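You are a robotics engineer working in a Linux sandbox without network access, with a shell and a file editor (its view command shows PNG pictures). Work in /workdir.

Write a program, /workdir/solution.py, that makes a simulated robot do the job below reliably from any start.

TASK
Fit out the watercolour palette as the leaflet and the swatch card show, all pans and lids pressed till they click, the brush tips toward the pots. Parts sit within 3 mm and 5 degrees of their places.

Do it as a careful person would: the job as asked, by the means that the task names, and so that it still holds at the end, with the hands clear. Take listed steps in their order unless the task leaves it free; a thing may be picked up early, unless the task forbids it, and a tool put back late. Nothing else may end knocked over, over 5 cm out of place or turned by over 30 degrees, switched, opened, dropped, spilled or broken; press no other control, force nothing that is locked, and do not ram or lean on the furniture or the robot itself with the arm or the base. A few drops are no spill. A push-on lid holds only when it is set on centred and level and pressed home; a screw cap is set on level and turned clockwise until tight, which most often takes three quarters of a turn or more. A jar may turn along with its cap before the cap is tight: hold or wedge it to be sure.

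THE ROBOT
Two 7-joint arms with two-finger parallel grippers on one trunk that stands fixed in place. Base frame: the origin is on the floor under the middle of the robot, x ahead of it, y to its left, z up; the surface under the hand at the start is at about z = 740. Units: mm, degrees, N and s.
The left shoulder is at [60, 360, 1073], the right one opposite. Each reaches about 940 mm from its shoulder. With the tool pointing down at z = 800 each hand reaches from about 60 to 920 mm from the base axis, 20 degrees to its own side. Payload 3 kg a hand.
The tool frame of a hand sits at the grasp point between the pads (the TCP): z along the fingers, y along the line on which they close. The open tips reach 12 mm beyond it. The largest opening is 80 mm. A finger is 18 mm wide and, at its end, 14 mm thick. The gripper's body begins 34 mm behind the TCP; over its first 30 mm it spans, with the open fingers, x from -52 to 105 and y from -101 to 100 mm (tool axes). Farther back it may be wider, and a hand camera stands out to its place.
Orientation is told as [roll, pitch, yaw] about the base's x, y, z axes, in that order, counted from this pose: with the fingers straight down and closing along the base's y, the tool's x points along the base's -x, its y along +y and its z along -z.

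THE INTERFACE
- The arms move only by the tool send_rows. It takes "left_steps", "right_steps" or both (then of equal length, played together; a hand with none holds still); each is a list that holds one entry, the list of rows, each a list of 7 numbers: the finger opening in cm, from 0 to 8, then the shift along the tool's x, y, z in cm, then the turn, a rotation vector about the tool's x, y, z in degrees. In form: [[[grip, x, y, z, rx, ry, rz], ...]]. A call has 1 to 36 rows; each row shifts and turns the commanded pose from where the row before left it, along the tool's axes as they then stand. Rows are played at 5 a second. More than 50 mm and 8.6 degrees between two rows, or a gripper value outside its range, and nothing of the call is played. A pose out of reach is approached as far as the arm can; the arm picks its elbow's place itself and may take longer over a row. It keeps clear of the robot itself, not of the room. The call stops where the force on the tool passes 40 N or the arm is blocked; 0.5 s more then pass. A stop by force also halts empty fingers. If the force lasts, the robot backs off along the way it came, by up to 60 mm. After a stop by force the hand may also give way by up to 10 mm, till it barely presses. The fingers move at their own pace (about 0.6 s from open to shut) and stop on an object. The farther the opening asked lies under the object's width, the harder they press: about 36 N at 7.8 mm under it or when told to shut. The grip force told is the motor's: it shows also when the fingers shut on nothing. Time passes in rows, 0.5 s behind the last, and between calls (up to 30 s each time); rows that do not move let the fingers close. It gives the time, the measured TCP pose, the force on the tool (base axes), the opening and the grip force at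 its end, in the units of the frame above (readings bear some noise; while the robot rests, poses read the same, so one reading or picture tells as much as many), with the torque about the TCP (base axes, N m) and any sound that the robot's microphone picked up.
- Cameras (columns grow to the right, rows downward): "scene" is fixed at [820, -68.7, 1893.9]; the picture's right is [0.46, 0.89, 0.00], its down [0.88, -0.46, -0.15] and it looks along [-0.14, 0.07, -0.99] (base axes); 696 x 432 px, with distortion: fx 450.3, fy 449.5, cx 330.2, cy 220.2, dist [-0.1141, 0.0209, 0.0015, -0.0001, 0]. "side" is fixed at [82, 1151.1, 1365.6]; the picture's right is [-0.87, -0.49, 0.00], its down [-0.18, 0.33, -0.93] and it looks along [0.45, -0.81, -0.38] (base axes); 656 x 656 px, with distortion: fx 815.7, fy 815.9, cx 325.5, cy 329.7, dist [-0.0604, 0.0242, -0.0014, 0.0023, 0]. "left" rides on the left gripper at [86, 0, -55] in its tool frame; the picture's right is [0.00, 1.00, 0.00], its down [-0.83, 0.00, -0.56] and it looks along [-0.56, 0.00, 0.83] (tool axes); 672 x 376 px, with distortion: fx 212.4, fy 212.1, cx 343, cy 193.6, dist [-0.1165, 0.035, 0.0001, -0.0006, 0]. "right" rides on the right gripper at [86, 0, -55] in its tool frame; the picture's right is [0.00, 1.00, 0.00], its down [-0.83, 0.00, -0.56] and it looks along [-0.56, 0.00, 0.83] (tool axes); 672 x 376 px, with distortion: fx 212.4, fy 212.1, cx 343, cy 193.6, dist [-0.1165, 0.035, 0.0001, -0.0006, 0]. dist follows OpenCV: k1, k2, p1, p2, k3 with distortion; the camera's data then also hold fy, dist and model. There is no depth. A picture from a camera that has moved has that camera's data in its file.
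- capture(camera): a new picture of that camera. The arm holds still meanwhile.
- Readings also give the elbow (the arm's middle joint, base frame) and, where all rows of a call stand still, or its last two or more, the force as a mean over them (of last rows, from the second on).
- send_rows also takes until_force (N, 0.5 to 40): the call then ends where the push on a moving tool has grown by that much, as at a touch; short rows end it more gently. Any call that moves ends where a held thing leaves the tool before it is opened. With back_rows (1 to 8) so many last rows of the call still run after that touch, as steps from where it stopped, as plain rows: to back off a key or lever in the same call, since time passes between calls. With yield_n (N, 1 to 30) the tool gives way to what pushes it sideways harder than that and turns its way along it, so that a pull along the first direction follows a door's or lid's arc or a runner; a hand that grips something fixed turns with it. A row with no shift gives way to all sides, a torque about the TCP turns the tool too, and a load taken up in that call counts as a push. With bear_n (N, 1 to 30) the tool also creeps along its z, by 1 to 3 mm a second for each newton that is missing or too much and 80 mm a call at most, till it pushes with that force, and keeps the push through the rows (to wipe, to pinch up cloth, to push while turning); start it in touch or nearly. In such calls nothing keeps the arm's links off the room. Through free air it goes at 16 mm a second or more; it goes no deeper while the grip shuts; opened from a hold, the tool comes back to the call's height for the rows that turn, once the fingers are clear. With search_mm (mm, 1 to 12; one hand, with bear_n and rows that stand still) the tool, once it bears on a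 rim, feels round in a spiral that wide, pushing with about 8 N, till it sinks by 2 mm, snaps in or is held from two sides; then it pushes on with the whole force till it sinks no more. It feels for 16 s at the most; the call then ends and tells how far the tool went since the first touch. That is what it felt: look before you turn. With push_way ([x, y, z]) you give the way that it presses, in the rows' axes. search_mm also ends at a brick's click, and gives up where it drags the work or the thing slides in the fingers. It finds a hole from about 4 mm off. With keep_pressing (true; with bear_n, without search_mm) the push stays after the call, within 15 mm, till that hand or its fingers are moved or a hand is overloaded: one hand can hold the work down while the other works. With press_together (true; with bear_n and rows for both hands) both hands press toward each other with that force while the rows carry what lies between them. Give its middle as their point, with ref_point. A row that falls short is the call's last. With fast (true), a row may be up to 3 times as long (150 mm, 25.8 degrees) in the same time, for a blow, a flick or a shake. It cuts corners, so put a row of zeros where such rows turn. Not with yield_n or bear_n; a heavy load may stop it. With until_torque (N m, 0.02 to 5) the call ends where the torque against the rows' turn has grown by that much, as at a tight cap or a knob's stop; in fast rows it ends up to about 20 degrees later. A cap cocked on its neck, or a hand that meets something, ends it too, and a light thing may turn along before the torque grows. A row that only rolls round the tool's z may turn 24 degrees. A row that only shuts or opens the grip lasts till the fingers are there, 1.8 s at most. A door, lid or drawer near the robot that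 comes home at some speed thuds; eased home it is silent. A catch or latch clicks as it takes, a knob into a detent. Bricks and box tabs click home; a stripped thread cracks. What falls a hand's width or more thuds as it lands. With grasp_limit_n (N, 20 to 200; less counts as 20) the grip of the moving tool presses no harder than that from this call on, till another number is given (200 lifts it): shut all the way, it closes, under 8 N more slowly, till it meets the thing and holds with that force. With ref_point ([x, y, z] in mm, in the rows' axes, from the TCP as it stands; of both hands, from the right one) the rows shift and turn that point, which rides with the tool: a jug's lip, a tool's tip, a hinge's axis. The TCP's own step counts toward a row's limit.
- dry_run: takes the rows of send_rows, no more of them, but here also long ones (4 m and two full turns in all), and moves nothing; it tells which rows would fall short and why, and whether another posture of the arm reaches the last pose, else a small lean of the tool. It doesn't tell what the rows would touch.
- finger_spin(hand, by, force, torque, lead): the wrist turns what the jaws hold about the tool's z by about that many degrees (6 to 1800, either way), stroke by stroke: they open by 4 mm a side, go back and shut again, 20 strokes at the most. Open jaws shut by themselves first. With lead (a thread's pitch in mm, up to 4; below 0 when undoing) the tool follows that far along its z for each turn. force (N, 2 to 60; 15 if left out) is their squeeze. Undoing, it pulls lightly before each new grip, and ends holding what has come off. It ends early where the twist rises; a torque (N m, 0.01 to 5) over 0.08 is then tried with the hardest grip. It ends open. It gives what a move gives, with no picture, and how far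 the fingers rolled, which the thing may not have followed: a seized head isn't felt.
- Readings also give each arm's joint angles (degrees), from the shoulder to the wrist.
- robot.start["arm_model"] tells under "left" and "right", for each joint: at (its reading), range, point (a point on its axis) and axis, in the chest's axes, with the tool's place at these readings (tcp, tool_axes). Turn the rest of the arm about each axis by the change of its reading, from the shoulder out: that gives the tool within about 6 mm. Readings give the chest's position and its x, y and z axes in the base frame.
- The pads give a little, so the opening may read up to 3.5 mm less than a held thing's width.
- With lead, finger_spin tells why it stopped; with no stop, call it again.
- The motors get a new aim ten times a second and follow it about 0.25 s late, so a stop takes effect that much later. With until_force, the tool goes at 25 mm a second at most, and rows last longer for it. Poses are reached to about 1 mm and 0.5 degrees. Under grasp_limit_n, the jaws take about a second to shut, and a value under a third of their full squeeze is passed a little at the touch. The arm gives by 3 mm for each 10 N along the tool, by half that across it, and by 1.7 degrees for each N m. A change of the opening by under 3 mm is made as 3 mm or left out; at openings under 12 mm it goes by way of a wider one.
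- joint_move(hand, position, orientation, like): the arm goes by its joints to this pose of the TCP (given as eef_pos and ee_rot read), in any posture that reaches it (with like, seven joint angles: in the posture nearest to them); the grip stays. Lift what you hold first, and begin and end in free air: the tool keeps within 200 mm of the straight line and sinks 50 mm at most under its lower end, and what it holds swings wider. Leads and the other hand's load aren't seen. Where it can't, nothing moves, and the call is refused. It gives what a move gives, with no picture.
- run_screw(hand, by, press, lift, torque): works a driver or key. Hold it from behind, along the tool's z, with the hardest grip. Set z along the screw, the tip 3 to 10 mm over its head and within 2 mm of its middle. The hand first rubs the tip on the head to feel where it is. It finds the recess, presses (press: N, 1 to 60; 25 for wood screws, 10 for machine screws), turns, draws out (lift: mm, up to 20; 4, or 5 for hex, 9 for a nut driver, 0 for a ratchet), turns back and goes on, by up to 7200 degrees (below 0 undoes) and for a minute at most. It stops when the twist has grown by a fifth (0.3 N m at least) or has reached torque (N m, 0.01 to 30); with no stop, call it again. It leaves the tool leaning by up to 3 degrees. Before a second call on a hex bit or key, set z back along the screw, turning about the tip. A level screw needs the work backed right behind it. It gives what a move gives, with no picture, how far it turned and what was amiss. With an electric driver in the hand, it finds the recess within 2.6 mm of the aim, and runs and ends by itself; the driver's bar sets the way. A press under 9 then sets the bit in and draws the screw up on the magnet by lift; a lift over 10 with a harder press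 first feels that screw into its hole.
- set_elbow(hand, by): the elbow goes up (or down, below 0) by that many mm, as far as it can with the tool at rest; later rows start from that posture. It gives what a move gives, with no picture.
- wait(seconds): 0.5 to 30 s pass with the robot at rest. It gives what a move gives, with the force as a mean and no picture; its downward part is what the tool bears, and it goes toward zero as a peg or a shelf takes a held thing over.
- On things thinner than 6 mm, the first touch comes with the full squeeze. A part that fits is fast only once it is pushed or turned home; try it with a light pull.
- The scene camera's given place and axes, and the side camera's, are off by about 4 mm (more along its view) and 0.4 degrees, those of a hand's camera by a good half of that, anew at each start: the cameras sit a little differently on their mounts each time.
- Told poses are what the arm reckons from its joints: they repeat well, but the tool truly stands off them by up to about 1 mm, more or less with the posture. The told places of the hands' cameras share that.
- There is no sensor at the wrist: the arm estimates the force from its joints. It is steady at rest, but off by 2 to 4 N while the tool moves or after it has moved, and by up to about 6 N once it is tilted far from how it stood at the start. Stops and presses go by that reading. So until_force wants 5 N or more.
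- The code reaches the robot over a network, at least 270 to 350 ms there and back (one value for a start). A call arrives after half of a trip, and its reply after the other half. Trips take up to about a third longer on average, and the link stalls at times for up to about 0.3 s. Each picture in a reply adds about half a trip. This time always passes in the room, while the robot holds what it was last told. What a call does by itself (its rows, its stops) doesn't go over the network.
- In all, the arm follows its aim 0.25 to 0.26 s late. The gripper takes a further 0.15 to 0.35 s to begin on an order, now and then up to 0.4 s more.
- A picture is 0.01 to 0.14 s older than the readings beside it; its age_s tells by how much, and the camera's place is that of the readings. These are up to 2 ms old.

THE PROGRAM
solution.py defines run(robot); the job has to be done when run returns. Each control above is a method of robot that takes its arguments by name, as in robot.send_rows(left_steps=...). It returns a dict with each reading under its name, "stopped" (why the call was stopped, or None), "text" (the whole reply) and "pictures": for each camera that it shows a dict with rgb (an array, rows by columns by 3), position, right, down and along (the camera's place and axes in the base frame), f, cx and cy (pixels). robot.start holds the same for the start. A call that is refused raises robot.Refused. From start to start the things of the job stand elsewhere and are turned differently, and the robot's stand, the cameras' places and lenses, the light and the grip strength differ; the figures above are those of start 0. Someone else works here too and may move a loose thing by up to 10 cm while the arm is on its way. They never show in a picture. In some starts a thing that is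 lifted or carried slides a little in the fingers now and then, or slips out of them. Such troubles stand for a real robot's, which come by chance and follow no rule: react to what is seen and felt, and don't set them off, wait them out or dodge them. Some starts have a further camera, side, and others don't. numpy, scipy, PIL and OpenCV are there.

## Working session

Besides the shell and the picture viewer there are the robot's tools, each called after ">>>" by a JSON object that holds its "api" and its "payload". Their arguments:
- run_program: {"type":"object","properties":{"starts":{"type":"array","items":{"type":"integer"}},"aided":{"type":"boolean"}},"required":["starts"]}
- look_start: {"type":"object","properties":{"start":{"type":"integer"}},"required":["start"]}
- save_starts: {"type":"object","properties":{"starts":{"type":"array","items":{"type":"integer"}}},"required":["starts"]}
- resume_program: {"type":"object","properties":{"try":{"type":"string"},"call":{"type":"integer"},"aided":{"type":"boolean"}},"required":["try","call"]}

Start 0 reads:
clock: 0.0
left_eef_pos: [599.2, 261.4, 1048.8]
left_ee_rot: [0.0, 0.0, -0.1]
left_contact_force: [0.0, 0.0, 0.0]
left_wrist_torque: [0.0, 0.0, 0.0]
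left_width: 80.0
left_finger_force: 0.2
left_joint angles: [7.0, 1.3, 3.4, 120.3, -0.1, 58.4, 10.4]
left_elbow: [149.3, 343.8, 1387.1]
right_eef_pos: [490.7, -192.4, 979.6]
right_ee_rot: [0.0, -0.1, 0.0]
right_contact_force: [0.0, 0.0, 0.0]
right_wrist_torque: [0.0, 0.0, 0.0]
right_width: 80.0
right_finger_force: 0.1
right_joint angles: [15.6, -7.2, 5.7, 141.7, 1.0, 45.4, 20.5]
right_elbow: [98.1, -341.1, 1396.8]
chest position: [0.1, 0.1, 1073.1]
chest axes: [[1.0, -0.0002, 0.0], [0.0002, 1.0, 0.0], [0.0, 0.0, 1.0]]
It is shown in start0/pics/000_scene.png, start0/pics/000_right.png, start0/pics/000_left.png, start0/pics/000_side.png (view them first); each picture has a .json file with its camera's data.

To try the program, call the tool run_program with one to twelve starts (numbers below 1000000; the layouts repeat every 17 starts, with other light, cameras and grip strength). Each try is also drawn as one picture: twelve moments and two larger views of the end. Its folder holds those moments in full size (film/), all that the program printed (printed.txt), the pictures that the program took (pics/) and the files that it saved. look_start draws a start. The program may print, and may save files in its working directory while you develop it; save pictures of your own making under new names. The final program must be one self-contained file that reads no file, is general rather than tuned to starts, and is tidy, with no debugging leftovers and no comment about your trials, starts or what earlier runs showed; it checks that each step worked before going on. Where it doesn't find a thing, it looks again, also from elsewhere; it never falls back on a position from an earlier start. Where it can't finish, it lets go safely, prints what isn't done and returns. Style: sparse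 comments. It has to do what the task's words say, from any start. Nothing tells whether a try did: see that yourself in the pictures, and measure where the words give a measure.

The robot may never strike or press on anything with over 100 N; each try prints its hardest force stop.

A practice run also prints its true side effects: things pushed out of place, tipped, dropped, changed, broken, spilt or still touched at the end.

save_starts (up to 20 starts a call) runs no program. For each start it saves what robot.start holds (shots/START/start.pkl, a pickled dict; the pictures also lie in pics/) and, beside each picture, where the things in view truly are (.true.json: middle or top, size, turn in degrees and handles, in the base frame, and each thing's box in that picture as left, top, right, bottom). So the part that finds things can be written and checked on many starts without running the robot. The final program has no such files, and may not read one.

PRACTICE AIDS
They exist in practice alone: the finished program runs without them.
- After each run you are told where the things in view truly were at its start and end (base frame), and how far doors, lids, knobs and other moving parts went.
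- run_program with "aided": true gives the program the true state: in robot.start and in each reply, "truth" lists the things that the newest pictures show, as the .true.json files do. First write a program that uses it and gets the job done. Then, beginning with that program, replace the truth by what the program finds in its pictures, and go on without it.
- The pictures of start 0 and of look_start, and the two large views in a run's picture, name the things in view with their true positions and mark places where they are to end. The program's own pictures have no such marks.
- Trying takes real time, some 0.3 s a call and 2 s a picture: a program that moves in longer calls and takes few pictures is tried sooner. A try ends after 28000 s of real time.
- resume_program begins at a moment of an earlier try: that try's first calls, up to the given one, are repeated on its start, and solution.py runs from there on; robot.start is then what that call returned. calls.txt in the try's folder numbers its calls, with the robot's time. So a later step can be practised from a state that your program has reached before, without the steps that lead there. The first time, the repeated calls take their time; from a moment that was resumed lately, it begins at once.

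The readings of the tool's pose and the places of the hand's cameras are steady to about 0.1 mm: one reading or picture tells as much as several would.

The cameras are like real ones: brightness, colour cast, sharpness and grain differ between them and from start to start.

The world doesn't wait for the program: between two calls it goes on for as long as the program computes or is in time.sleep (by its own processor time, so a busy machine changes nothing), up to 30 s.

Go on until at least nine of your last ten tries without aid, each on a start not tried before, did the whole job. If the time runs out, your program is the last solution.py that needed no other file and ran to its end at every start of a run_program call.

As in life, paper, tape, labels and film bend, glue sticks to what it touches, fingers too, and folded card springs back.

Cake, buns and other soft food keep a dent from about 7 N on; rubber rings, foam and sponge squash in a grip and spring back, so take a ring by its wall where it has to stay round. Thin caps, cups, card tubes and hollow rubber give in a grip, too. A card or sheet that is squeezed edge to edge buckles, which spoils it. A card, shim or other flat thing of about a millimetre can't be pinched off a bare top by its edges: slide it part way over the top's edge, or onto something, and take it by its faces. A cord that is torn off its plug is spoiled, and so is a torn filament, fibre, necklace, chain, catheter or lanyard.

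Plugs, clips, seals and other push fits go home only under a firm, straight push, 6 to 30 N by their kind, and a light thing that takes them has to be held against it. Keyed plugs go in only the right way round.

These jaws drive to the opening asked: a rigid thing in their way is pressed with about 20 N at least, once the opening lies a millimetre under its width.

```bash
cd /workdir && ls -laR . | head -50 && cat start0/pics/*.json | head -150
```

```text
.:
total 16
drwxr-xr-x  4 agent agent 4096 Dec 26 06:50 .
drwxr-xr-x 22 root  root  4096 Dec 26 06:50 ..
drwxr-xr-x  2 agent agent 4096 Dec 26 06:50 pics
drwxr-xr-x  3 agent agent 4096 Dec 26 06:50 start0

./pics:
total 8
drwxr-xr-x 2 agent agent 4096 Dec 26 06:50 .
drwxr-xr-x 4 agent agent 4096 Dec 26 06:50 ..

./start0:
total 12
drwxr-xr-x 3 agent agent 4096 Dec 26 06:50 .
drwxr-xr-x 4 agent agent 4096 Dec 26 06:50 ..
drwxr-xr-x 2 agent agent 4096 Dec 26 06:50 pics

./start0/pics:
total 1828
drwxr-xr-x 2 agent agent   4096 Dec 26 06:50 .
drwxr-xr-x 3 agent agent   4096 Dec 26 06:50 ..
-rw-r--r-- 1 agent agent    270 Jan  1  1970 000_left.json
-rw-r--r-- 1 agent agent 333685 Jan  1  1970 000_left.png
-rw-r--r-- 1 agent agent    271 Jan  1  1970 000_right.json
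-rw-r--r-- 1 agent agent 341560 Jan  1  1970 000_right.png
-rw-r--r-- 1 agent agent    273 Jan  1  1970 000_scene.json
-rw-r--r-- 1 agent agent 525353 Jan  1  1970 000_scene.png
-rw-r--r-- 1 agent agent    273 Jan  1  1970 000_side.json
-rw-r--r-- 1 agent agent 635986 Jan  1  1970 000_side.png
{"position": [513.8, 260.7, 1103.5], "right": [0.0009, 1.0, 0.0013], "down": [0.8271, -0.0015, 0.562], "along": [0.5621, 0.0006, -0.8271], "f": 212.4, "cx": 343.0, "cy": 193.6, "fy": 212.1, "dist": [-0.1165, 0.035, 0.0001, -0.0006, 0], "model": "radial", "age_s": 0.026}{"position": [404.8, -191.7, 1033.8], "right": [-0.0005, 1.0, 0.0012], "down": [0.8264, -0.0002, 0.563], "along": [0.563, 0.0013, -0.8264], "f": 212.4, "cx": 343.0, "cy": 193.6, "fy": 212.1, "dist": [-0.1165, 0.035, 0.0001, -0.0006, 0], "model": "radial", "age_s": 0.048}{"position": [820.0, -68.7, 1893.9], "right": [0.4632, 0.8862, 0.0], "down": [0.8756, -0.4577, -0.1543], "along": [-0.1367, 0.0715, -0.988], "f": 450.3, "cx": 330.2, "cy": 220.2, "fy": 449.5, "dist": [-0.1141, 0.0209, 0.0015, -0.0001, 0], "model": "radial", "age_s": 0.029}{"position": [82.0, 1151.1, 1365.6], "right": [-0.874, -0.486, 0.0], "down": [-0.1832, 0.3295, -0.9262], "along": [0.4501, -0.8095, -0.377], "f": 815.7, "cx": 325.5, "cy": 329.7, "fy": 815.9, "dist": [-0.0604, 0.0242, -0.0014, 0.0023, 0], "model": "radial", "age_s": 0.035}
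```

View /workdir/start0/pics/000_scene.png

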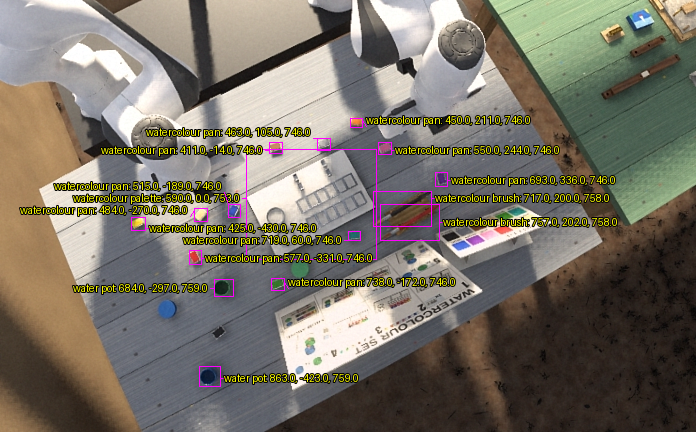

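View /workdir/start0/pics/000_right.png

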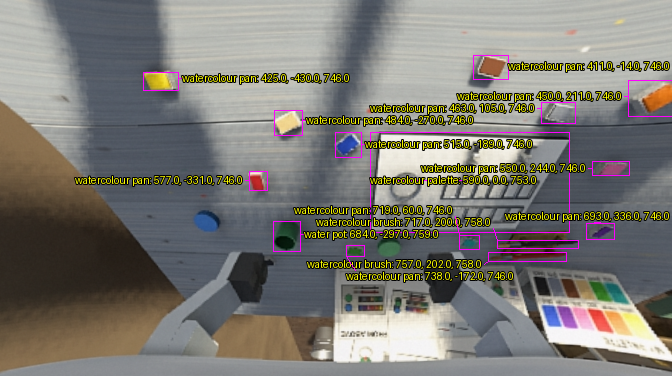

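View /workdir/start0/pics/000_left.png

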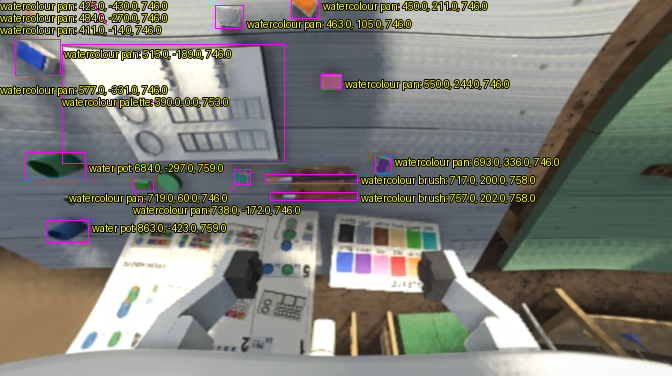

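View /workdir/start0/pics/000_side.png

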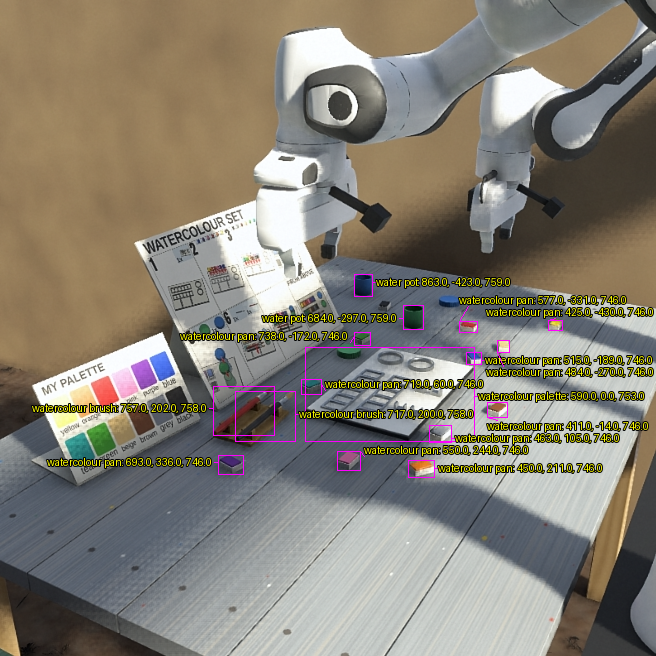

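>>> {"api": "save_starts", "payload": {"starts": [0,1,2,3,4,5,6,7,8,9,10,11,12,13,14,15,16]}}

```text
shots/0: start.pkl, pics/000_scene.true.json, pics/000_right.true.json, pics/000_left.true.json, pics/000_side.true.json
shots/1: start.pkl, pics/000_scene.true.json, pics/000_right.true.json, pics/000_left.true.json, pics/000_side.true.json
shots/2: start.pkl, pics/000_scene.true.json, pics/000_right.true.json, pics/000_left.true.json, pics/000_side.true.json
shots/3: start.pkl, pics/000_scene.true.json, pics/000_right.true.json, pics/000_left.true.json, pics/000_side.true.json
shots/4: start.pkl, pics/000_scene.true.json, pics/000_right.true.json, pics/000_left.true.json, pics/000_side.true.json
shots/5: start.pkl, pics/000_scene.true.json, pics/000_right.true.json, pics/000_left.true.json, pics/000_side.true.json
shots/6: start.pkl, pics/000_scene.true.json, pics/000_right.true.json, pics/000_left.true.json, pics/000_side.true.json
shots/7: start.pkl, pics/000_scene.true.json, pics/000_right.true.json, pics/000_left.true.json, pics/000_side.true.json
shots/8: start.pkl, pics/000_scene.true.json, pics/000_right.true.json, pics/000_left.true.json, pics/000_side.true.json
shots/9: start.pkl, pics/000_scene.true.json, pics/000_right.true.json, pics/000_left.true.json, pics/000_side.true.json
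shots/10: start.pkl, pics/000_scene.true.json, pics/000_right.true.json, pics/000_left.true.json, pics/000_side.true.json
shots/11: start.pkl, pics/000_scene.true.json, pics/000_right.true.json, pics/000_left.true.json, pics/000_side.true.json
shots/12: start.pkl, pics/000_scene.true.json, pics/000_right.true.json, pics/000_left.true.json, pics/000_side.true.json
shots/13: start.pkl, pics/000_scene.true.json, pics/000_right.true.json, pics/000_left.true.json, pics/000_side.true.json
shots/14: start.pkl, pics/000_scene.true.json, pics/000_right.true.json, pics/000_left.true.json, pics/000_side.true.json
shots/15: start.pkl, pics/000_scene.true.json, pics/000_right.true.json, pics/000_left.true.json, pics/000_side.true.json
shots/16: start.pkl, pics/000_scene.true.json, pics/000_right.true.json, pics/000_left.true.json, pics/000_side.true.json
```

```bash
cd /workdir && nproc && free -g && python3 -c "import sys,cv2,scipy,numpy;print(sys.version,cv2.__version__,scipy.__version__,numpy.__version__)"; pip list 2>/dev/null
```

```text
2
               total        used        free      shared  buff/cache   available
Mem:               3           0           3           0           0           3
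Swap:              0           0           0
3.13.15 (main, Aug  5 2026, 12:25:43) [GCC 15.3.0] 4.12.0 1.16.1 2.3.5
```

```bash
cd /workdir && ls -R shots/0 && python3 -c "
import json
for c in ['scene']:
    d=json.load(open(f'shots/0/pics/000_{c}.true.json'))
    for x in (d if isinstance(d,list) else d.items()): print(x)
import pickle
s=pickle.load(open('shots/0/start.pkl','rb'))
for k,v in s.items():
    if k=='pictures':
        for c,p in v.items(): print(c,{a:(b if a!='rgb' else b.shape) for a,b in p.items()})
    else: print(k,repr(v))
"
```

```text
shots/0:
pics
start.pkl

shots/0/pics:
000_left.json
000_left.png
000_left.true.json
000_right.json
000_right.png
000_right.true.json
000_scene.json
000_scene.png
000_scene.true.json
000_side.json
000_side.png
000_side.true.json
('time_s', 0.0)
('things', [{'name': 'watercolour palette', 'centre': [590.0, 0.0, 753.0], 'size': [290.0, 184.0, 26.0], 'yaw': -90.0, 'tilt': 0, 'foot_top_z': [740.0, 765.0], 'box': [246, 149, 376, 259]}, {'name': 'water pot', 'centre': [863.0, -423.0, 759.0], 'size': [40.0, 40.0, 38.0], 'yaw': -87.0, 'tilt': 0, 'foot_top_z': [740.0, 778.0], 'box': [199, 366, 220, 386]}, {'name': 'water pot', 'centre': [684.0, -297.0, 759.0], 'size': [40.0, 40.0, 38.0], 'yaw': -107.0, 'tilt': 0, 'foot_top_z': [740.0, 778.0], 'box': [214, 279, 233, 296]}, {'name': 'watercolour brush', 'centre': [757.0, 202.0, 758.0], 'size': [178.0, 10.0, 10.0], 'yaw': -87.0, 'tilt': 5, 'foot_top_z': [753.0, 764.0], 'box': [380, 204, 439, 240]}, {'name': 'watercolour brush', 'centre': [717.0, 200.0, 758.0], 'size': [178.0, 10.0, 10.0], 'yaw': -87.0, 'tilt': 5, 'foot_top_z': [753.0, 764.0], 'box': [373, 191, 431, 226]}, {'name': 'watercolour pan', 'centre': [425.0, -430.0, 746.0], 'size': [20.0, 30.0, 12.0], 'yaw': 0.0, 'tilt':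 0, 'foot_top_z': [740.0, 752.0], 'box': [131, 217, 145, 230]}, {'name': 'watercolour pan', 'centre': [450.0, 211.0, 746.0], 'size': [20.0, 30.0, 12.0], 'yaw': 143.0, 'tilt': 0, 'foot_top_z': [740.0, 752.0], 'box': [350, 118, 362, 127]}, {'name': 'watercolour pan', 'centre': [577.0, -331.0, 746.0], 'size': [20.0, 30.0, 12.0], 'yaw': 92.0, 'tilt': 0, 'foot_top_z': [740.0, 752.0], 'box': [189, 250, 201, 264]}, {'name': 'watercolour pan', 'centre': [550.0, 244.0, 746.0], 'size': [20.0, 30.0, 12.0], 'yaw': -2.0, 'tilt': 0, 'foot_top_z': [740.0, 752.0], 'box': [378, 142, 391, 154]}, {'name': 'watercolour pan', 'centre': [693.0, 336.0, 746.0], 'size': [20.0, 30.0, 12.0], 'yaw': 76.0, 'tilt': 0, 'foot_top_z': [740.0, 752.0], 'box': [435, 172, 447, 186]}, {'name': 'watercolour pan', 'centre': [515.0, -189.0, 746.0], 'size': [20.0, 30.0, 12.0], 'yaw': 40.0, 'tilt': 0, 'foot_top_z': [740.0, 752.0], 'box': [228, 204, 240, 217]}, {'name': 'watercolour pan', 'centre': [719.0, 60.0, 746.0], 'size': [20.0, 30.0, 12.0], 'yaw': 159.0, 'tilt': 0, 'foot_top_z': [740.0, 752.0], 'box': [348, 231, 360, 240]}, {'name': 'watercolour pan', 'centre': [738.0, -172.0, 746.0], 'size': [20.0, 30.0, 12.0], 'yaw': -7.0, 'tilt': 0, 'foot_top_z': [740.0, 752.0], 'box': [271, 278, 284, 290]}, {'name': 'watercolour pan', 'centre': [484.0, -270.0, 746.0], 'size': [20.0, 30.0, 12.0], 'yaw': -156.0, 'tilt': 0, 'foot_top_z': [740.0, 752.0], 'box': [194, 208, 207, 221]}, {'name': 'watercolour pan', 'centre': [411.0, -14.0, 746.0], 'size': [20.0, 30.0, 12.0], 'yaw': 172.0, 'tilt': 0, 'foot_top_z': [740.0, 752.0], 'box': [269, 142, 282, 153]}, {'name': 'watercolour pan', 'centre': [463.0, 105.0, 746.0], 'size': [20.0, 30.0, 12.0], 'yaw': 172.0, 'tilt': 0, 'foot_top_z': [740.0, 752.0], 'box': [317, 138, 330, 150]}])
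stopped None
text 'clock: 0.0\nleft_eef_pos: [599.2, 261.4, 1048.8]\nleft_ee_rot: [0.0, 0.0, -0.1]\nleft_contact_force: [0.0, 0.0, 0.0]\nleft_wrist_torque: [0.0, 0.0, 0.0]\nleft_width: 80.0\nleft_finger_force: 0.2\nleft_joint angles: [7.0, 1.3, 3.4, 120.3, -0.1, 58.4, 10.4]\nleft_elbow: [149.3, 343.8, 1387.1]\nright_eef_pos: [490.7, -192.4, 979.6]\nright_ee_rot: [0.0, -0.1, 0.0]\nright_contact_force: [0.0, 0.0, 0.0]\nright_wrist_torque: [0.0, 0.0, 0.0]\nright_width: 80.0\nright_finger_force: 0.1\nright_joint angles: [15.6, -7.2, 5.7, 141.7, 1.0, 45.4, 20.5]\nright_elbow: [98.1, -341.1, 1396.8]\nchest position: [0.1, 0.1, 1073.1]\nchest axes: [[1.0, -0.0002, 0.0], [0.0002, 1.0, 0.0], [0.0, 0.0, 1.0]]'
clock 0.0
left_eef_pos [599.2, 261.4, 1048.8]
left_ee_rot [0.0, 0.0, -0.1]
left_contact_force [0.0, 0.0, 0.0]
left_wrist_torque [0.0, 0.0, 0.0]
left_width 80.0
left_finger_force 0.2
left_joint angles [7.0, 1.3, 3.4, 120.3, -0.1, 58.4, 10.4]
left_elbow [149.3, 343.8, 1387.1]
right_eef_pos [490.7, -192.4, 979.6]
right_ee_rot [0.0, -0.1, 0.0]
right_contact_force [0.0, 0.0, 0.0]
right_wrist_torque [0.0, 0.0, 0.0]
right_width 80.0
right_finger_force 0.1
right_joint angles [15.6, -7.2, 5.7, 141.7, 1.0, 45.4, 20.5]
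right_elbow [98.1, -341.1, 1396.8]
chest position [0.1, 0.1, 1073.1]
chest axes [[1.0, -0.0002, 0.0], [0.0002, 1.0, 0.0], [0.0, 0.0, 1.0]]
scene {'position': array([ 820. ,  -68.7, 1893.9]), 'right': array([0.4632, 0.8862, 0.    ]), 'down': array([ 0.8756, -0.4577, -0.1543]), 'along': array([-0.1367,  0.0715, -0.988 ]), 'f': 450.3, 'cx': 330.2, 'cy': 220.2, 'fy': 449.5, 'dist': array([-1.141e-01,  2.090e-02,  1.500e-03, -1.000e-04,  0.000e+00]), 'model': 'radial', 'age_s': 0.029, 'rgb': (432, 696, 3)}
right {'position': array([ 404.8, -191.7, 1033.8]), 'right': array([-5.0e-04,  1.0e+00,  1.2e-03]), 'down': array([ 8.264e-01, -2.000e-04,  5.630e-01]), 'along': array([ 0.563 ,  0.0013, -0.8264]), 'f': 212.4, 'cx': 343.0, 'cy': 193.6, 'fy': 212.1, 'dist': array([-1.165e-01,  3.500e-02,  1.000e-04, -6.000e-04,  0.000e+00]), 'model': 'radial', 'age_s': 0.048, 'rgb': (376, 672, 3)}
left {'position': array([ 513.8,  260.7, 1103.5]), 'right': array([9.0e-04, 1.0e+00, 1.3e-03]), 'down': array([ 0.8271, -0.0015,  0.562 ]), 'along': array([ 5.621e-01,  6.000e-04, -8.271e-01]), 'f': 212.4, 'cx': 343.0, 'cy': 193.6, 'fy': 212.1, 'dist': array([-1.165e-01,  3.500e-02,  1.000e-04, -6.000e-04,  0.000e+00]), 'model': 'radial', 'age_s': 0.026, 'rgb': (376, 672, 3)}
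side {'position': array([  82. , 1151.1, 1365.6]), 'right': array([-0.874, -0.486,  0.   ]), 'down': array([-0.1832,  0.3295, -0.9262]), 'along': array([ 0.4501, -0.8095, -0.377 ]), 'f': 815.7, 'cx': 325.5, 'cy': 329.7, 'fy': 815.9, 'dist': array([-0.0604,  0.0242, -0.0014,  0.0023,  0.    ]), 'model': 'radial', 'age_s': 0.035, 'rgb': (656, 656, 3)}
arm_model {'left': {'at': [7.04, 1.34, 3.36, 120.29, -0.11, 58.39, 10.39], 'range': [[-164.0, 164.0], [-99.0, 99.0], [-164.0, 164.0], [6.0, 174.0], [-164.0, 164.0], [-33.0, 179.0], [-209.0, 119.0]], 'point': [[60.0, 360.0, 0.0], [60.0, 360.0, 0.0], [67.3, 359.1, 315.9], [148.4, 344.2, 314.0], [512.6, 277.2, 182.9], [512.6, 277.2, 182.9], [599.1, 261.3, 75.9]], 'axis': [[0.0, 0.0, -1.0], [0.1225, 0.9925, 0.0], [-0.0232, 0.0029, -0.9997], [0.1805, 0.9836, -0.0014], [-0.8374, 0.1544, 0.5244], [0.1815, 0.9834, 0.0003], [0.0001, -0.0003, 1.0]], 'slides': [False, False, False, False, False, False, False], 'tcp': [599.1, 261.3, -24.1], 'tool_axes': [[-1.0, 0.0012, 0.0001], [0.0012, 1.0, 0.0003], [-0.0001, 0.0003, -1.0]]}, 'right': {'at': [15.63, -7.23, 5.66, 141.71, 0.99, 45.43, 20.55], 'range': [[-164.0, 164.0], [-99.0, 99.0], [-164.0, 164.0], [6.0, 174.0], [-164.0, 164.0], [-33.0, 179.0], [-209.0, 119.0]], 'point': [[60.0, -360.0, 0.0], [60.0, -360.0, 0.0], [21.7, -370.7, 313.5], [97.9, -340.9, 323.8], [408.0, -223.2, 113.5], [408.0, -223.2, 113.5], [490.5, -192.3, 6.6]], 'axis': [[0.0, 0.0, 1.0], [-0.2694, 0.963, 0.0], [-0.1212, -0.0339, 0.9921], [-0.3623, 0.932, -0.0124], [0.6678, 0.2503, -0.701], [-0.351, 0.9364, -0.0001], [0.0011, 0.0003, -1.0]], 'slides': [False, False, False, False, False, False, False], 'tcp': [490.7, -192.3, -93.4], 'tool_axes': [[-1.0, 0.0, -0.0011], [0.0, 1.0, 0.0003], [0.0011, 0.0003, -1.0]]}}
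```

```bash
cd /workdir && mkdir -p v && python3 -c "
import cv2,numpy as np
ims=[cv2.imread(f'shots/{i}/pics/000_scene.png') for i in range(17)]
print([i.shape for i in ims])
for k in range(3):
    sub=[cv2.resize(i,(696,432)) for i in ims[k*6:k*6+6]]
    while len(sub)<6: sub.append(np.zeros_like(sub[0]))
    cv2.imwrite(f'v/scenes{k}.png',np.vstack([np.hstack(sub[j*2:j*2+2]) for j in range(3)]))
"
```

```text
[(432, 696, 3), (432, 696, 3), (432, 696, 3), (432, 696, 3), (432, 696, 3), (432, 696, 3), (432, 696, 3), (432, 696, 3), (432, 696, 3), (432, 696, 3), (432, 696, 3), (432, 696, 3), (432, 696, 3), (432, 696, 3), (432, 696, 3), (432, 696, 3), (432, 696, 3)]
```

View /workdir/v/scenes0.png

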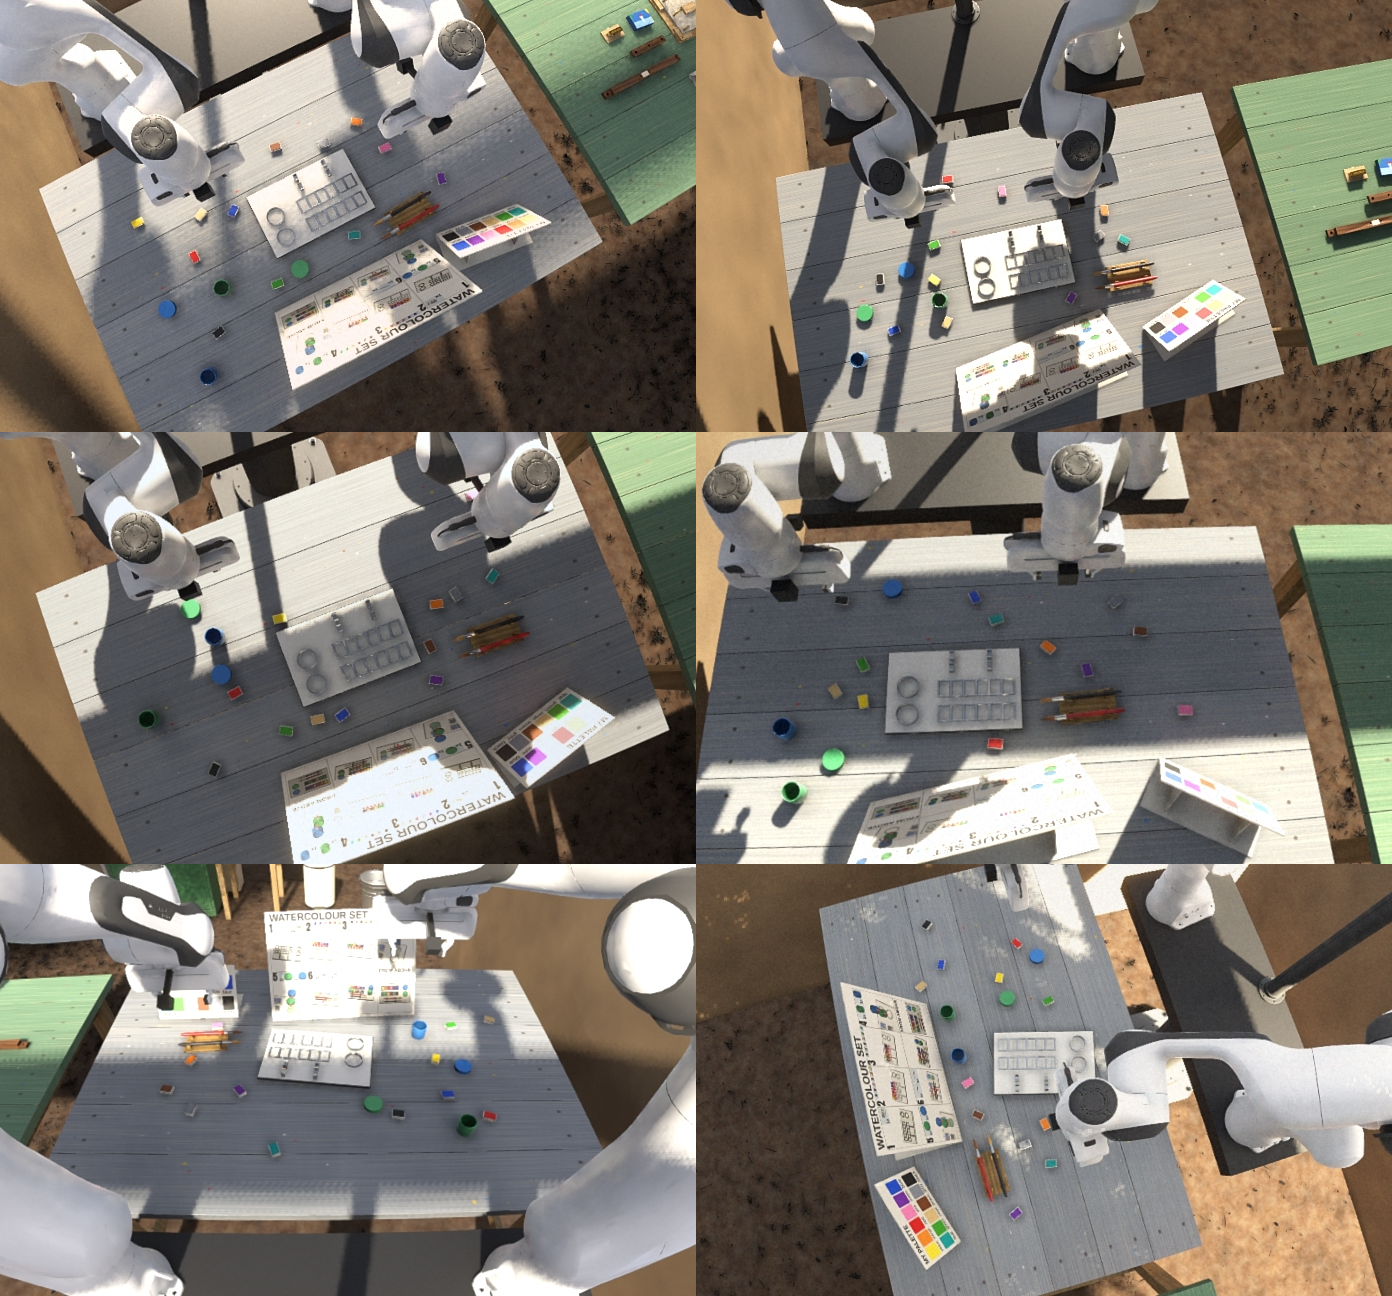

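View /workdir/v/scenes1.png

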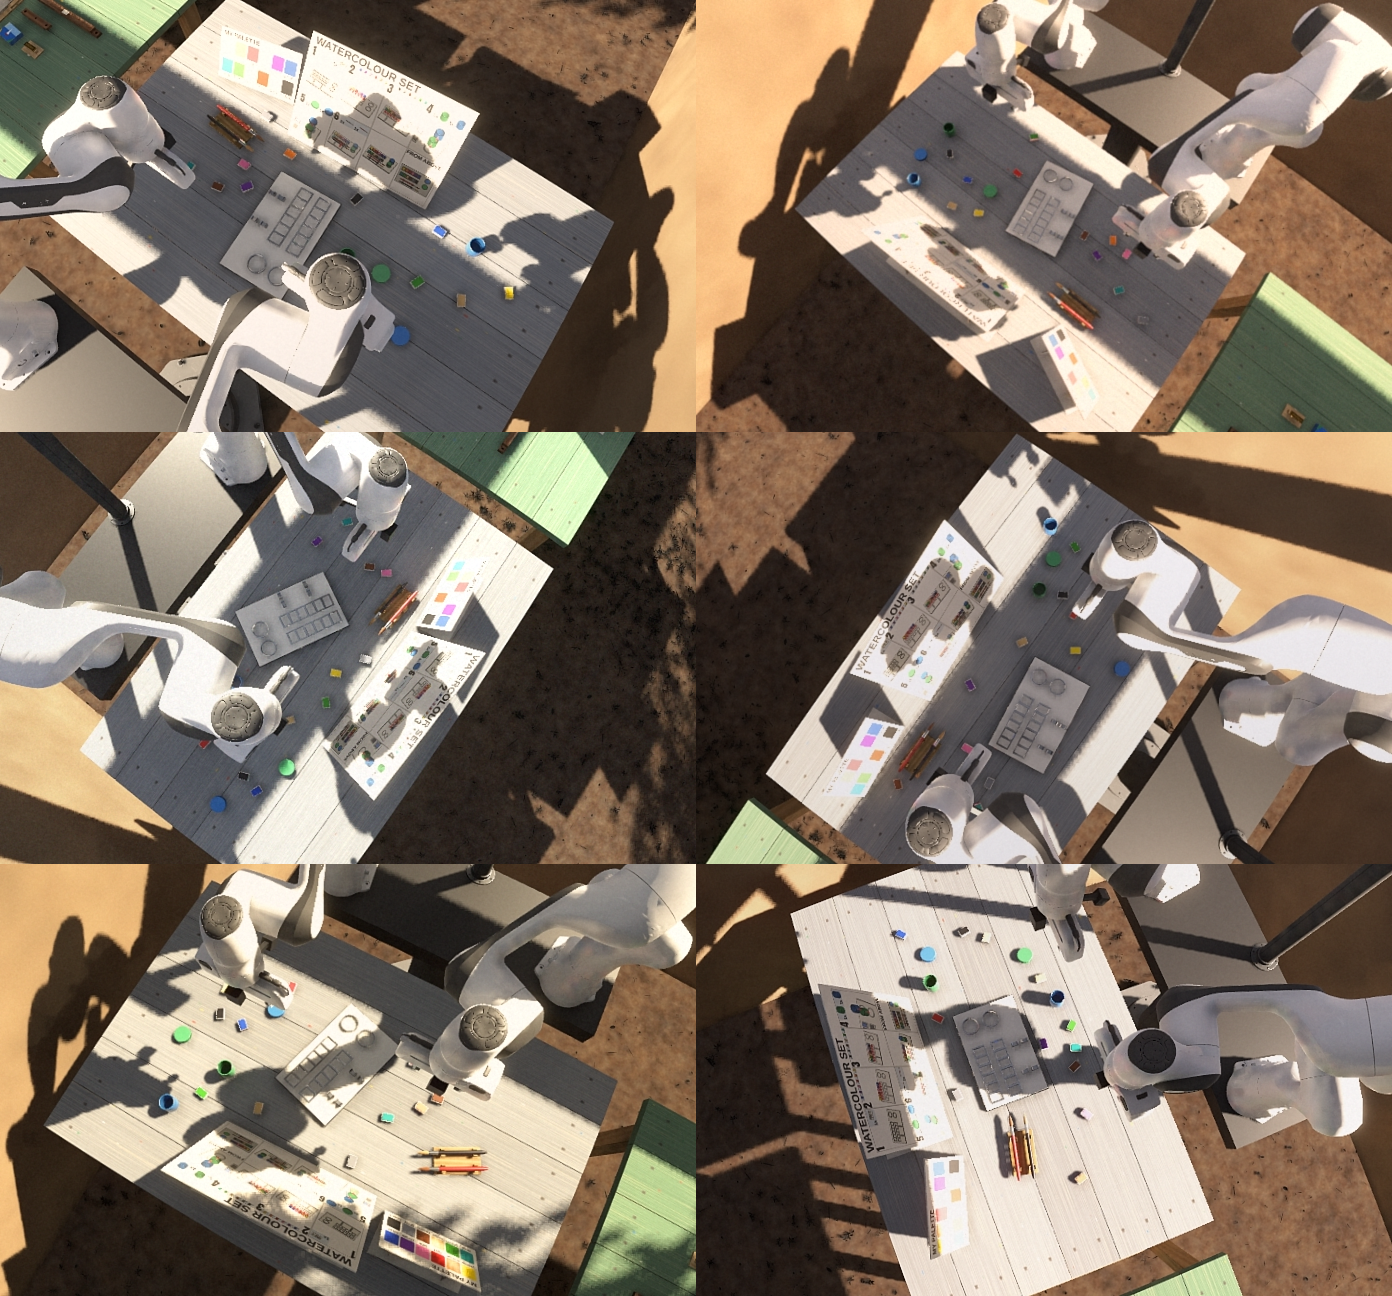

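View /workdir/v/scenes2.png

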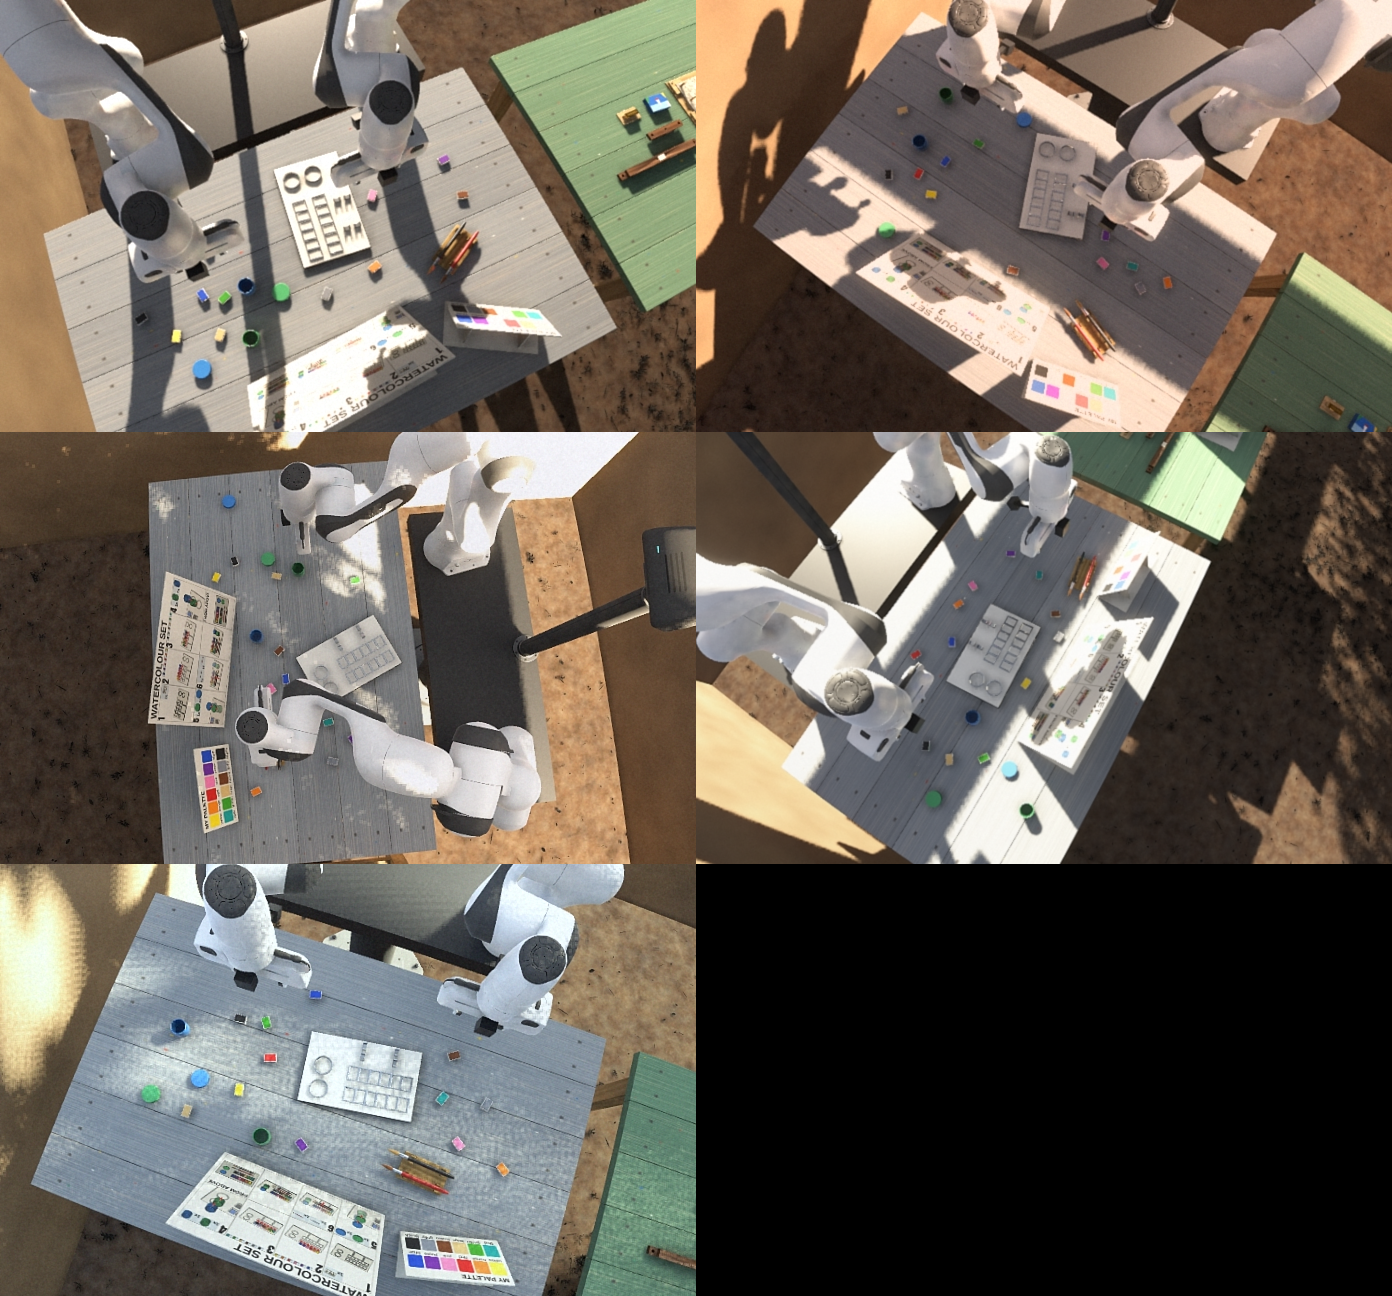

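```bash
cd /workdir && python3 -c "
import json,pickle,numpy as np
for i in range(17):
    s=pickle.load(open(f'shots/{i}/start.pkl','rb'))
    things={}
    for c in s['pictures']:
        d=json.load(open(f'shots/{i}/pics/000_{c}.true.json'))
        for t in d['things']: things[(t['name'],tuple(t['centre']))]=t
    names={}
    for (n,c),t in things.items(): names.setdefault(n,[]).append(t)
    print(i,{n:len(v) for n,v in names.items()})
    p=names['watercolour palette'][0]
    print('  pal',p['centre'],p['yaw'],p['foot_top_z'],'brush',[(b['centre'],b['yaw']) for b in names['watercolour brush']])
    P=np.array([t['centre'] for t in names['watercolour pan']+names['water pot']])
    print('  range',P.min(0),P.max(0),'L',s['left_eef_pos'],s['left_ee_rot'],'R',s['right_eef_pos'],s['right_ee_rot'],s['chest position'])
    print('  cams',{c:(p['rgb'].shape[:2],p['f']) for c,p in s['pictures'].items()})
"
python3 -c "
import cv2,numpy as np
ims=[cv2.imread(f'/workdir/shots/{i}/pics/000_side.png') for i in range(17)]
sub=[cv2.resize(i,(656,656)) for i in ims[1:5]]
cv2.imwrite('/workdir/v/sides.png',np.vstack([np.hstack(sub[j*2:j*2+2]) for j in range(2)]))
"
```

```text
0 {'watercolour palette': 1, 'water pot': 2, 'watercolour brush': 2, 'watercolour pan': 11}
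  pal [590.0, 0.0, 753.0] -90.0 [740.0, 765.0] brush [([757.0, 202.0, 758.0], -87.0), ([717.0, 200.0, 758.0], -87.0)]
  range [ 411. -430.  746.] [863. 336. 759.] L [599.2, 261.4, 1048.8] [0.0, 0.0, -0.1] R [490.7, -192.4, 979.6] [0.0, -0.1, 0.0] [0.1, 0.1, 1073.1]
  cams {'scene': ((432, 696), 450.3), 'right': ((376, 672), 212.4), 'left': ((376, 672), 212.4), 'side': ((656, 656), 815.7)}
1 {'watercolour palette': 1, 'water pot': 2, 'watercolour brush': 2, 'watercolour pan': 11}
  pal [640.0, 0.0, 753.0] -90.0 [740.0, 765.0] brush [([763.0, 276.0, 758.0], -92.0), ([723.0, 277.0, 758.0], -92.0)]
  range [ 367. -471.  746.] [816. 302. 759.] L [555.6, 142.7, 1063.8] [0.1, 0.1, 0.0] R [507.1, -216.0, 992.8] [0.0, 0.0, 0.0] [-0.1, -0.1, 1073.0]
  cams {'scene': ((432, 696), 557.3), 'right': ((376, 672), 212.4), 'left': ((376, 672), 212.4), 'side': ((656, 656), 691.1)}
2 {'watercolour palette': 1, 'water pot': 2, 'watercolour brush': 2, 'watercolour pan': 11}
  pal [690.0, 0.0, 753.0] -90.0 [740.0, 765.0] brush [([804.0, 312.0, 758.0], -92.0), ([764.0, 313.0, 758.0], -92.0)]
  range [ 459. -481.  746.] [831. 402. 759.] L [581.1, 292.2, 996.5] [0.0, 0.0, 0.0] R [470.1, -235.3, 990.4] [0.0, 0.0, 0.0] [-0.1, 0.1, 1073.0]
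  cams {'scene': ((432, 696), 530.2), 'right': ((376, 672), 212.4), 'left': ((376, 672), 212.4), 'side': ((656, 656), 793.1)}
3 {'watercolour palette': 1, 'water pot': 2, 'watercolour brush': 2, 'watercolour pan': 11}
  pal [646.0, -102.0, 753.0] -91.0 [740.0, 765.0] brush [([717.0, 167.0, 758.0], -86.0), ([677.0, 164.0, 758.0], -86.0)]
  range [ 426. -456.  746.] [853. 387. 759.] L [521.0, 124.9, 1009.8] [0.0, -0.1, 0.0] R [535.2, -341.0, 1025.0] [0.0, 0.1, 0.0] [0.1, -0.1, 1073.0]
  cams {'scene': ((432, 696), 557.3), 'right': ((376, 672), 212.4), 'left': ((376, 672), 212.4), 'side': ((656, 656), 713.1)}
4 {'watercolour palette': 1, 'water pot': 2, 'watercolour brush': 2, 'watercolour pan': 11}
  pal [632.0, 24.0, 753.0] -97.0 [740.0, 765.0] brush [([717.0, 322.0, 758.0], -88.0), ([677.0, 320.0, 758.0], -88.0)]
  range [ 350. -485.  746.] [779. 407. 759.] L [579.0, 301.4, 988.0] [0.0, 0.1, 0.0] R [624.2, -191.5, 1074.8] [0.0, 0.0, 0.1] [0.0, -0.1, 1072.8]
  cams {'scene': ((432, 696), 394.1), 'right': ((376, 672), 212.4), 'left': ((376, 672), 212.4), 'side': ((656, 656), 726.2)}
5 {'watercolour palette': 1, 'water pot': 2, 'watercolour brush': 2, 'watercolour pan': 11}
  pal [586.0, 40.0, 753.0] 166.0 [740.0, 765.0] brush [([828.0, 286.0, 758.0], -88.0), ([788.0, 285.0, 758.0], -88.0)]
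  range [ 525. -341.  746.] [877. 423. 759.] L [589.6, 231.6, 1011.4] [0.0, 0.1, 0.0] R [582.7, -312.9, 1076.0] [0.0, 0.0, 0.0] [-0.1, 0.0, 1073.1]
  cams {'scene': ((432, 696), 412.4), 'right': ((376, 672), 212.4), 'left': ((376, 672), 212.4), 'side': ((656, 656), 659.9)}
6 {'watercolour palette': 1, 'water pot': 2, 'watercolour brush': 2, 'watercolour pan': 11}
  pal [619.0, -5.0, 753.0] -176.0 [740.0, 765.0] brush [([802.0, 270.0, 758.0], -95.0), ([762.0, 273.0, 758.0], -95.0)]
  range [ 469. -551.  746.] [865. 305. 759.] L [547.4, 226.8, 992.8] [0.0, 0.0, 0.0] R [507.6, -248.6, 1053.9] [0.0, 0.0, -0.1] [-0.1, 0.0, 1073.0]
  cams {'scene': ((432, 696), 476.3), 'right': ((376, 672), 212.4), 'left': ((376, 672), 212.4), 'side': ((656, 656), 588.3)}
7 {'watercolour palette': 1, 'water pot': 2, 'watercolour brush': 2, 'watercolour pan': 11}
  pal [589.0, -10.0, 753.0] -170.0 [740.0, 765.0] brush [([817.0, 241.0, 758.0], -90.0), ([777.0, 241.0, 758.0], -90.0)]
  range [ 418. -463.  746.] [807. 440. 759.] L [594.2, 271.9, 1001.7] [0.0, 0.0, -0.1] R [513.2, -262.4, 1045.9] [0.0, 0.1, 0.0] [0.1, 0.1, 1073.0]
  cams {'scene': ((432, 696), 369.1), 'right': ((376, 672), 212.4), 'left': ((376, 672), 212.4), 'side': ((656, 656), 651.1)}
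8 {'watercolour palette': 1, 'water pot': 2, 'watercolour brush': 2, 'watercolour pan': 11}
  pal [486.0, 39.0, 753.0] -119.0 [740.0, 765.0] brush [([730.0, 233.0, 758.0], -96.0), ([690.0, 238.0, 758.0], -96.0)]
  range [ 406. -420.  746.] [730. 455. 759.] L [561.4, 290.1, 1001.3] [0.0, 0.0, 0.0] R [620.4, -185.3, 1076.7] [-0.1, 0.1, 0.1] [0.1, -0.1, 1073.0]
  cams {'scene': ((432, 696), 406.2), 'right': ((376, 672), 212.4), 'left': ((376, 672), 212.4), 'side': ((656, 656), 815.7)}
9 {'watercolour palette': 1, 'water pot': 2, 'watercolour brush': 2, 'watercolour pan': 11}
  pal [537.0, 20.0, 753.0] -83.0 [740.0, 765.0] brush [([770.0, 299.0, 758.0], -90.0), ([730.0, 299.0, 758.0], -90.0)]
  range [ 461. -452.  746.] [833. 422. 759.] L [617.7, 215.5, 1074.9] [0.0, 0.1, 0.0] R [620.2, -314.5, 1047.6] [-0.1, -0.1, 0.1] [-0.1, 0.2, 1072.9]
  cams {'scene': ((432, 696), 411.8), 'right': ((376, 672), 212.4), 'left': ((376, 672), 212.4), 'side': ((656, 656), 790.6)}
10 {'watercolour palette': 1, 'water pot': 2, 'watercolour brush': 2, 'watercolour pan': 11}
  pal [576.0, -92.0, 753.0] 165.0 [740.0, 765.0] brush [([683.0, 287.0, 758.0], -62.0), ([648.0, 268.0, 758.0], -62.0)]
  range [ 396. -462.  746.] [881. 288. 759.] L [565.3, 130.5, 990.6] [0.0, 0.0, 0.0] R [588.4, -303.9, 987.8] [0.0, 0.0, -0.1] [0.0, 0.1, 1072.9]
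  cams {'scene': ((432, 696), 451.9), 'right': ((376, 672), 212.4), 'left': ((376, 672), 212.4), 'side': ((656, 656), 815.7)}
11 {'watercolour palette': 1, 'water pot': 2, 'watercolour brush': 2, 'watercolour pan': 11}
  pal [690.0, 0.0, 753.0] -90.0 [740.0, 765.0] brush [([744.0, 264.0, 758.0], -102.0), ([705.0, 272.0, 758.0], -102.0)]
  range [ 474. -440.  746.] [841. 405. 759.] L [482.1, 195.6, 1011.1] [0.0, 0.0, -0.1] R [494.2, -141.1, 1084.1] [0.0, 0.3, -0.3] [0.1, 0.0, 1073.0]
  cams {'scene': ((432, 696), 427.1), 'right': ((376, 672), 212.4), 'left': ((376, 672), 212.4), 'side': ((656, 656), 815.7)}
12 {'watercolour palette': 1, 'water pot': 2, 'watercolour brush': 2, 'watercolour pan': 11}
  pal [444.0, 30.0, 753.0] 174.0 [740.0, 765.0] brush [([715.0, 300.0, 758.0], -62.0), ([679.0, 282.0, 758.0], -62.0)]
  range [ 400. -433.  746.] [690. 396. 759.] L [501.7, 140.3, 1009.0] [0.0, 0.0, 0.0] R [539.5, -262.5, 1038.1] [0.0, 0.0, 0.0] [0.1, 0.0, 1073.1]
  cams {'scene': ((432, 696), 470.6), 'right': ((376, 672), 212.4), 'left': ((376, 672), 212.4), 'side': ((656, 656), 505.0)}
13 {'watercolour palette': 1, 'water pot': 2, 'watercolour brush': 2, 'watercolour pan': 11}
  pal [494.0, 35.0, 753.0] -157.0 [740.0, 765.0] brush [([806.0, 317.0, 758.0], -109.0), ([769.0, 331.0, 758.0], -109.0)]
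  range [ 454. -481.  746.] [769. 440. 759.] L [544.7, 188.3, 984.4] [0.1, 0.1, -0.1] R [483.3, -201.0, 1033.1] [0.0, 0.0, 0.0] [-0.1, -0.0, 1072.9]
  cams {'scene': ((432, 696), 416.6), 'right': ((376, 672), 212.4), 'left': ((376, 672), 212.4), 'side': ((656, 656), 685.3)}
14 {'watercolour palette': 1, 'water pot': 2, 'watercolour brush': 2, 'watercolour pan': 11}
  pal [417.0, -13.0, 753.0] 24.0 [740.0, 765.0] brush [([694.0, 216.0, 758.0], -95.0), ([654.0, 220.0, 758.0], -95.0)]
  range [ 370. -447.  746.] [825. 369. 759.] L [658.5, 176.0, 989.2] [0.0, 0.1, 0.2] R [522.4, -370.3, 1009.8] [0.0, 0.0, 0.0] [-0.0, -0.1, 1072.9]
  cams {'scene': ((432, 696), 499.3), 'right': ((376, 672), 212.4), 'left': ((376, 672), 212.4), 'side': ((656, 656), 724.7)}
15 {'watercolour palette': 1, 'water pot': 2, 'watercolour brush': 2, 'watercolour pan': 11}
  pal [579.0, -66.0, 753.0] -87.0 [740.0, 765.0] brush [([710.0, 308.0, 758.0], -80.0), ([670.0, 301.0, 758.0], -80.0)]
  range [ 368. -409.  746.] [896. 264. 759.] L [593.0, 212.0, 1041.2] [0.0, 0.0, 0.0] R [564.9, -346.7, 1069.1] [0.0, 0.1, 0.0] [-0.1, 0.0, 1073.1]
  cams {'scene': ((432, 696), 379.7), 'right': ((376, 672), 212.4), 'left': ((376, 672), 212.4), 'side': ((656, 656), 761.4)}
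16 {'watercolour palette': 1, 'water pot': 2, 'watercolour brush': 2, 'watercolour pan': 11}
  pal [566.0, 104.0, 753.0] -82.0 [740.0, 765.0] brush [([765.0, 307.0, 758.0], -95.0), ([725.0, 311.0, 758.0], -95.0)]
  range [ 400. -370.  746.] [790. 512. 759.] L [425.5, 292.7, 1014.6] [0.0, 0.0, -0.1] R [506.6, -139.2, 1081.8] [0.0, 0.0, -0.1] [-0.1, -0.1, 1072.8]
  cams {'scene': ((432, 696), 470.2), 'right': ((376, 672), 212.4), 'left': ((376, 672), 212.4), 'side': ((656, 656), 701.1)}
```

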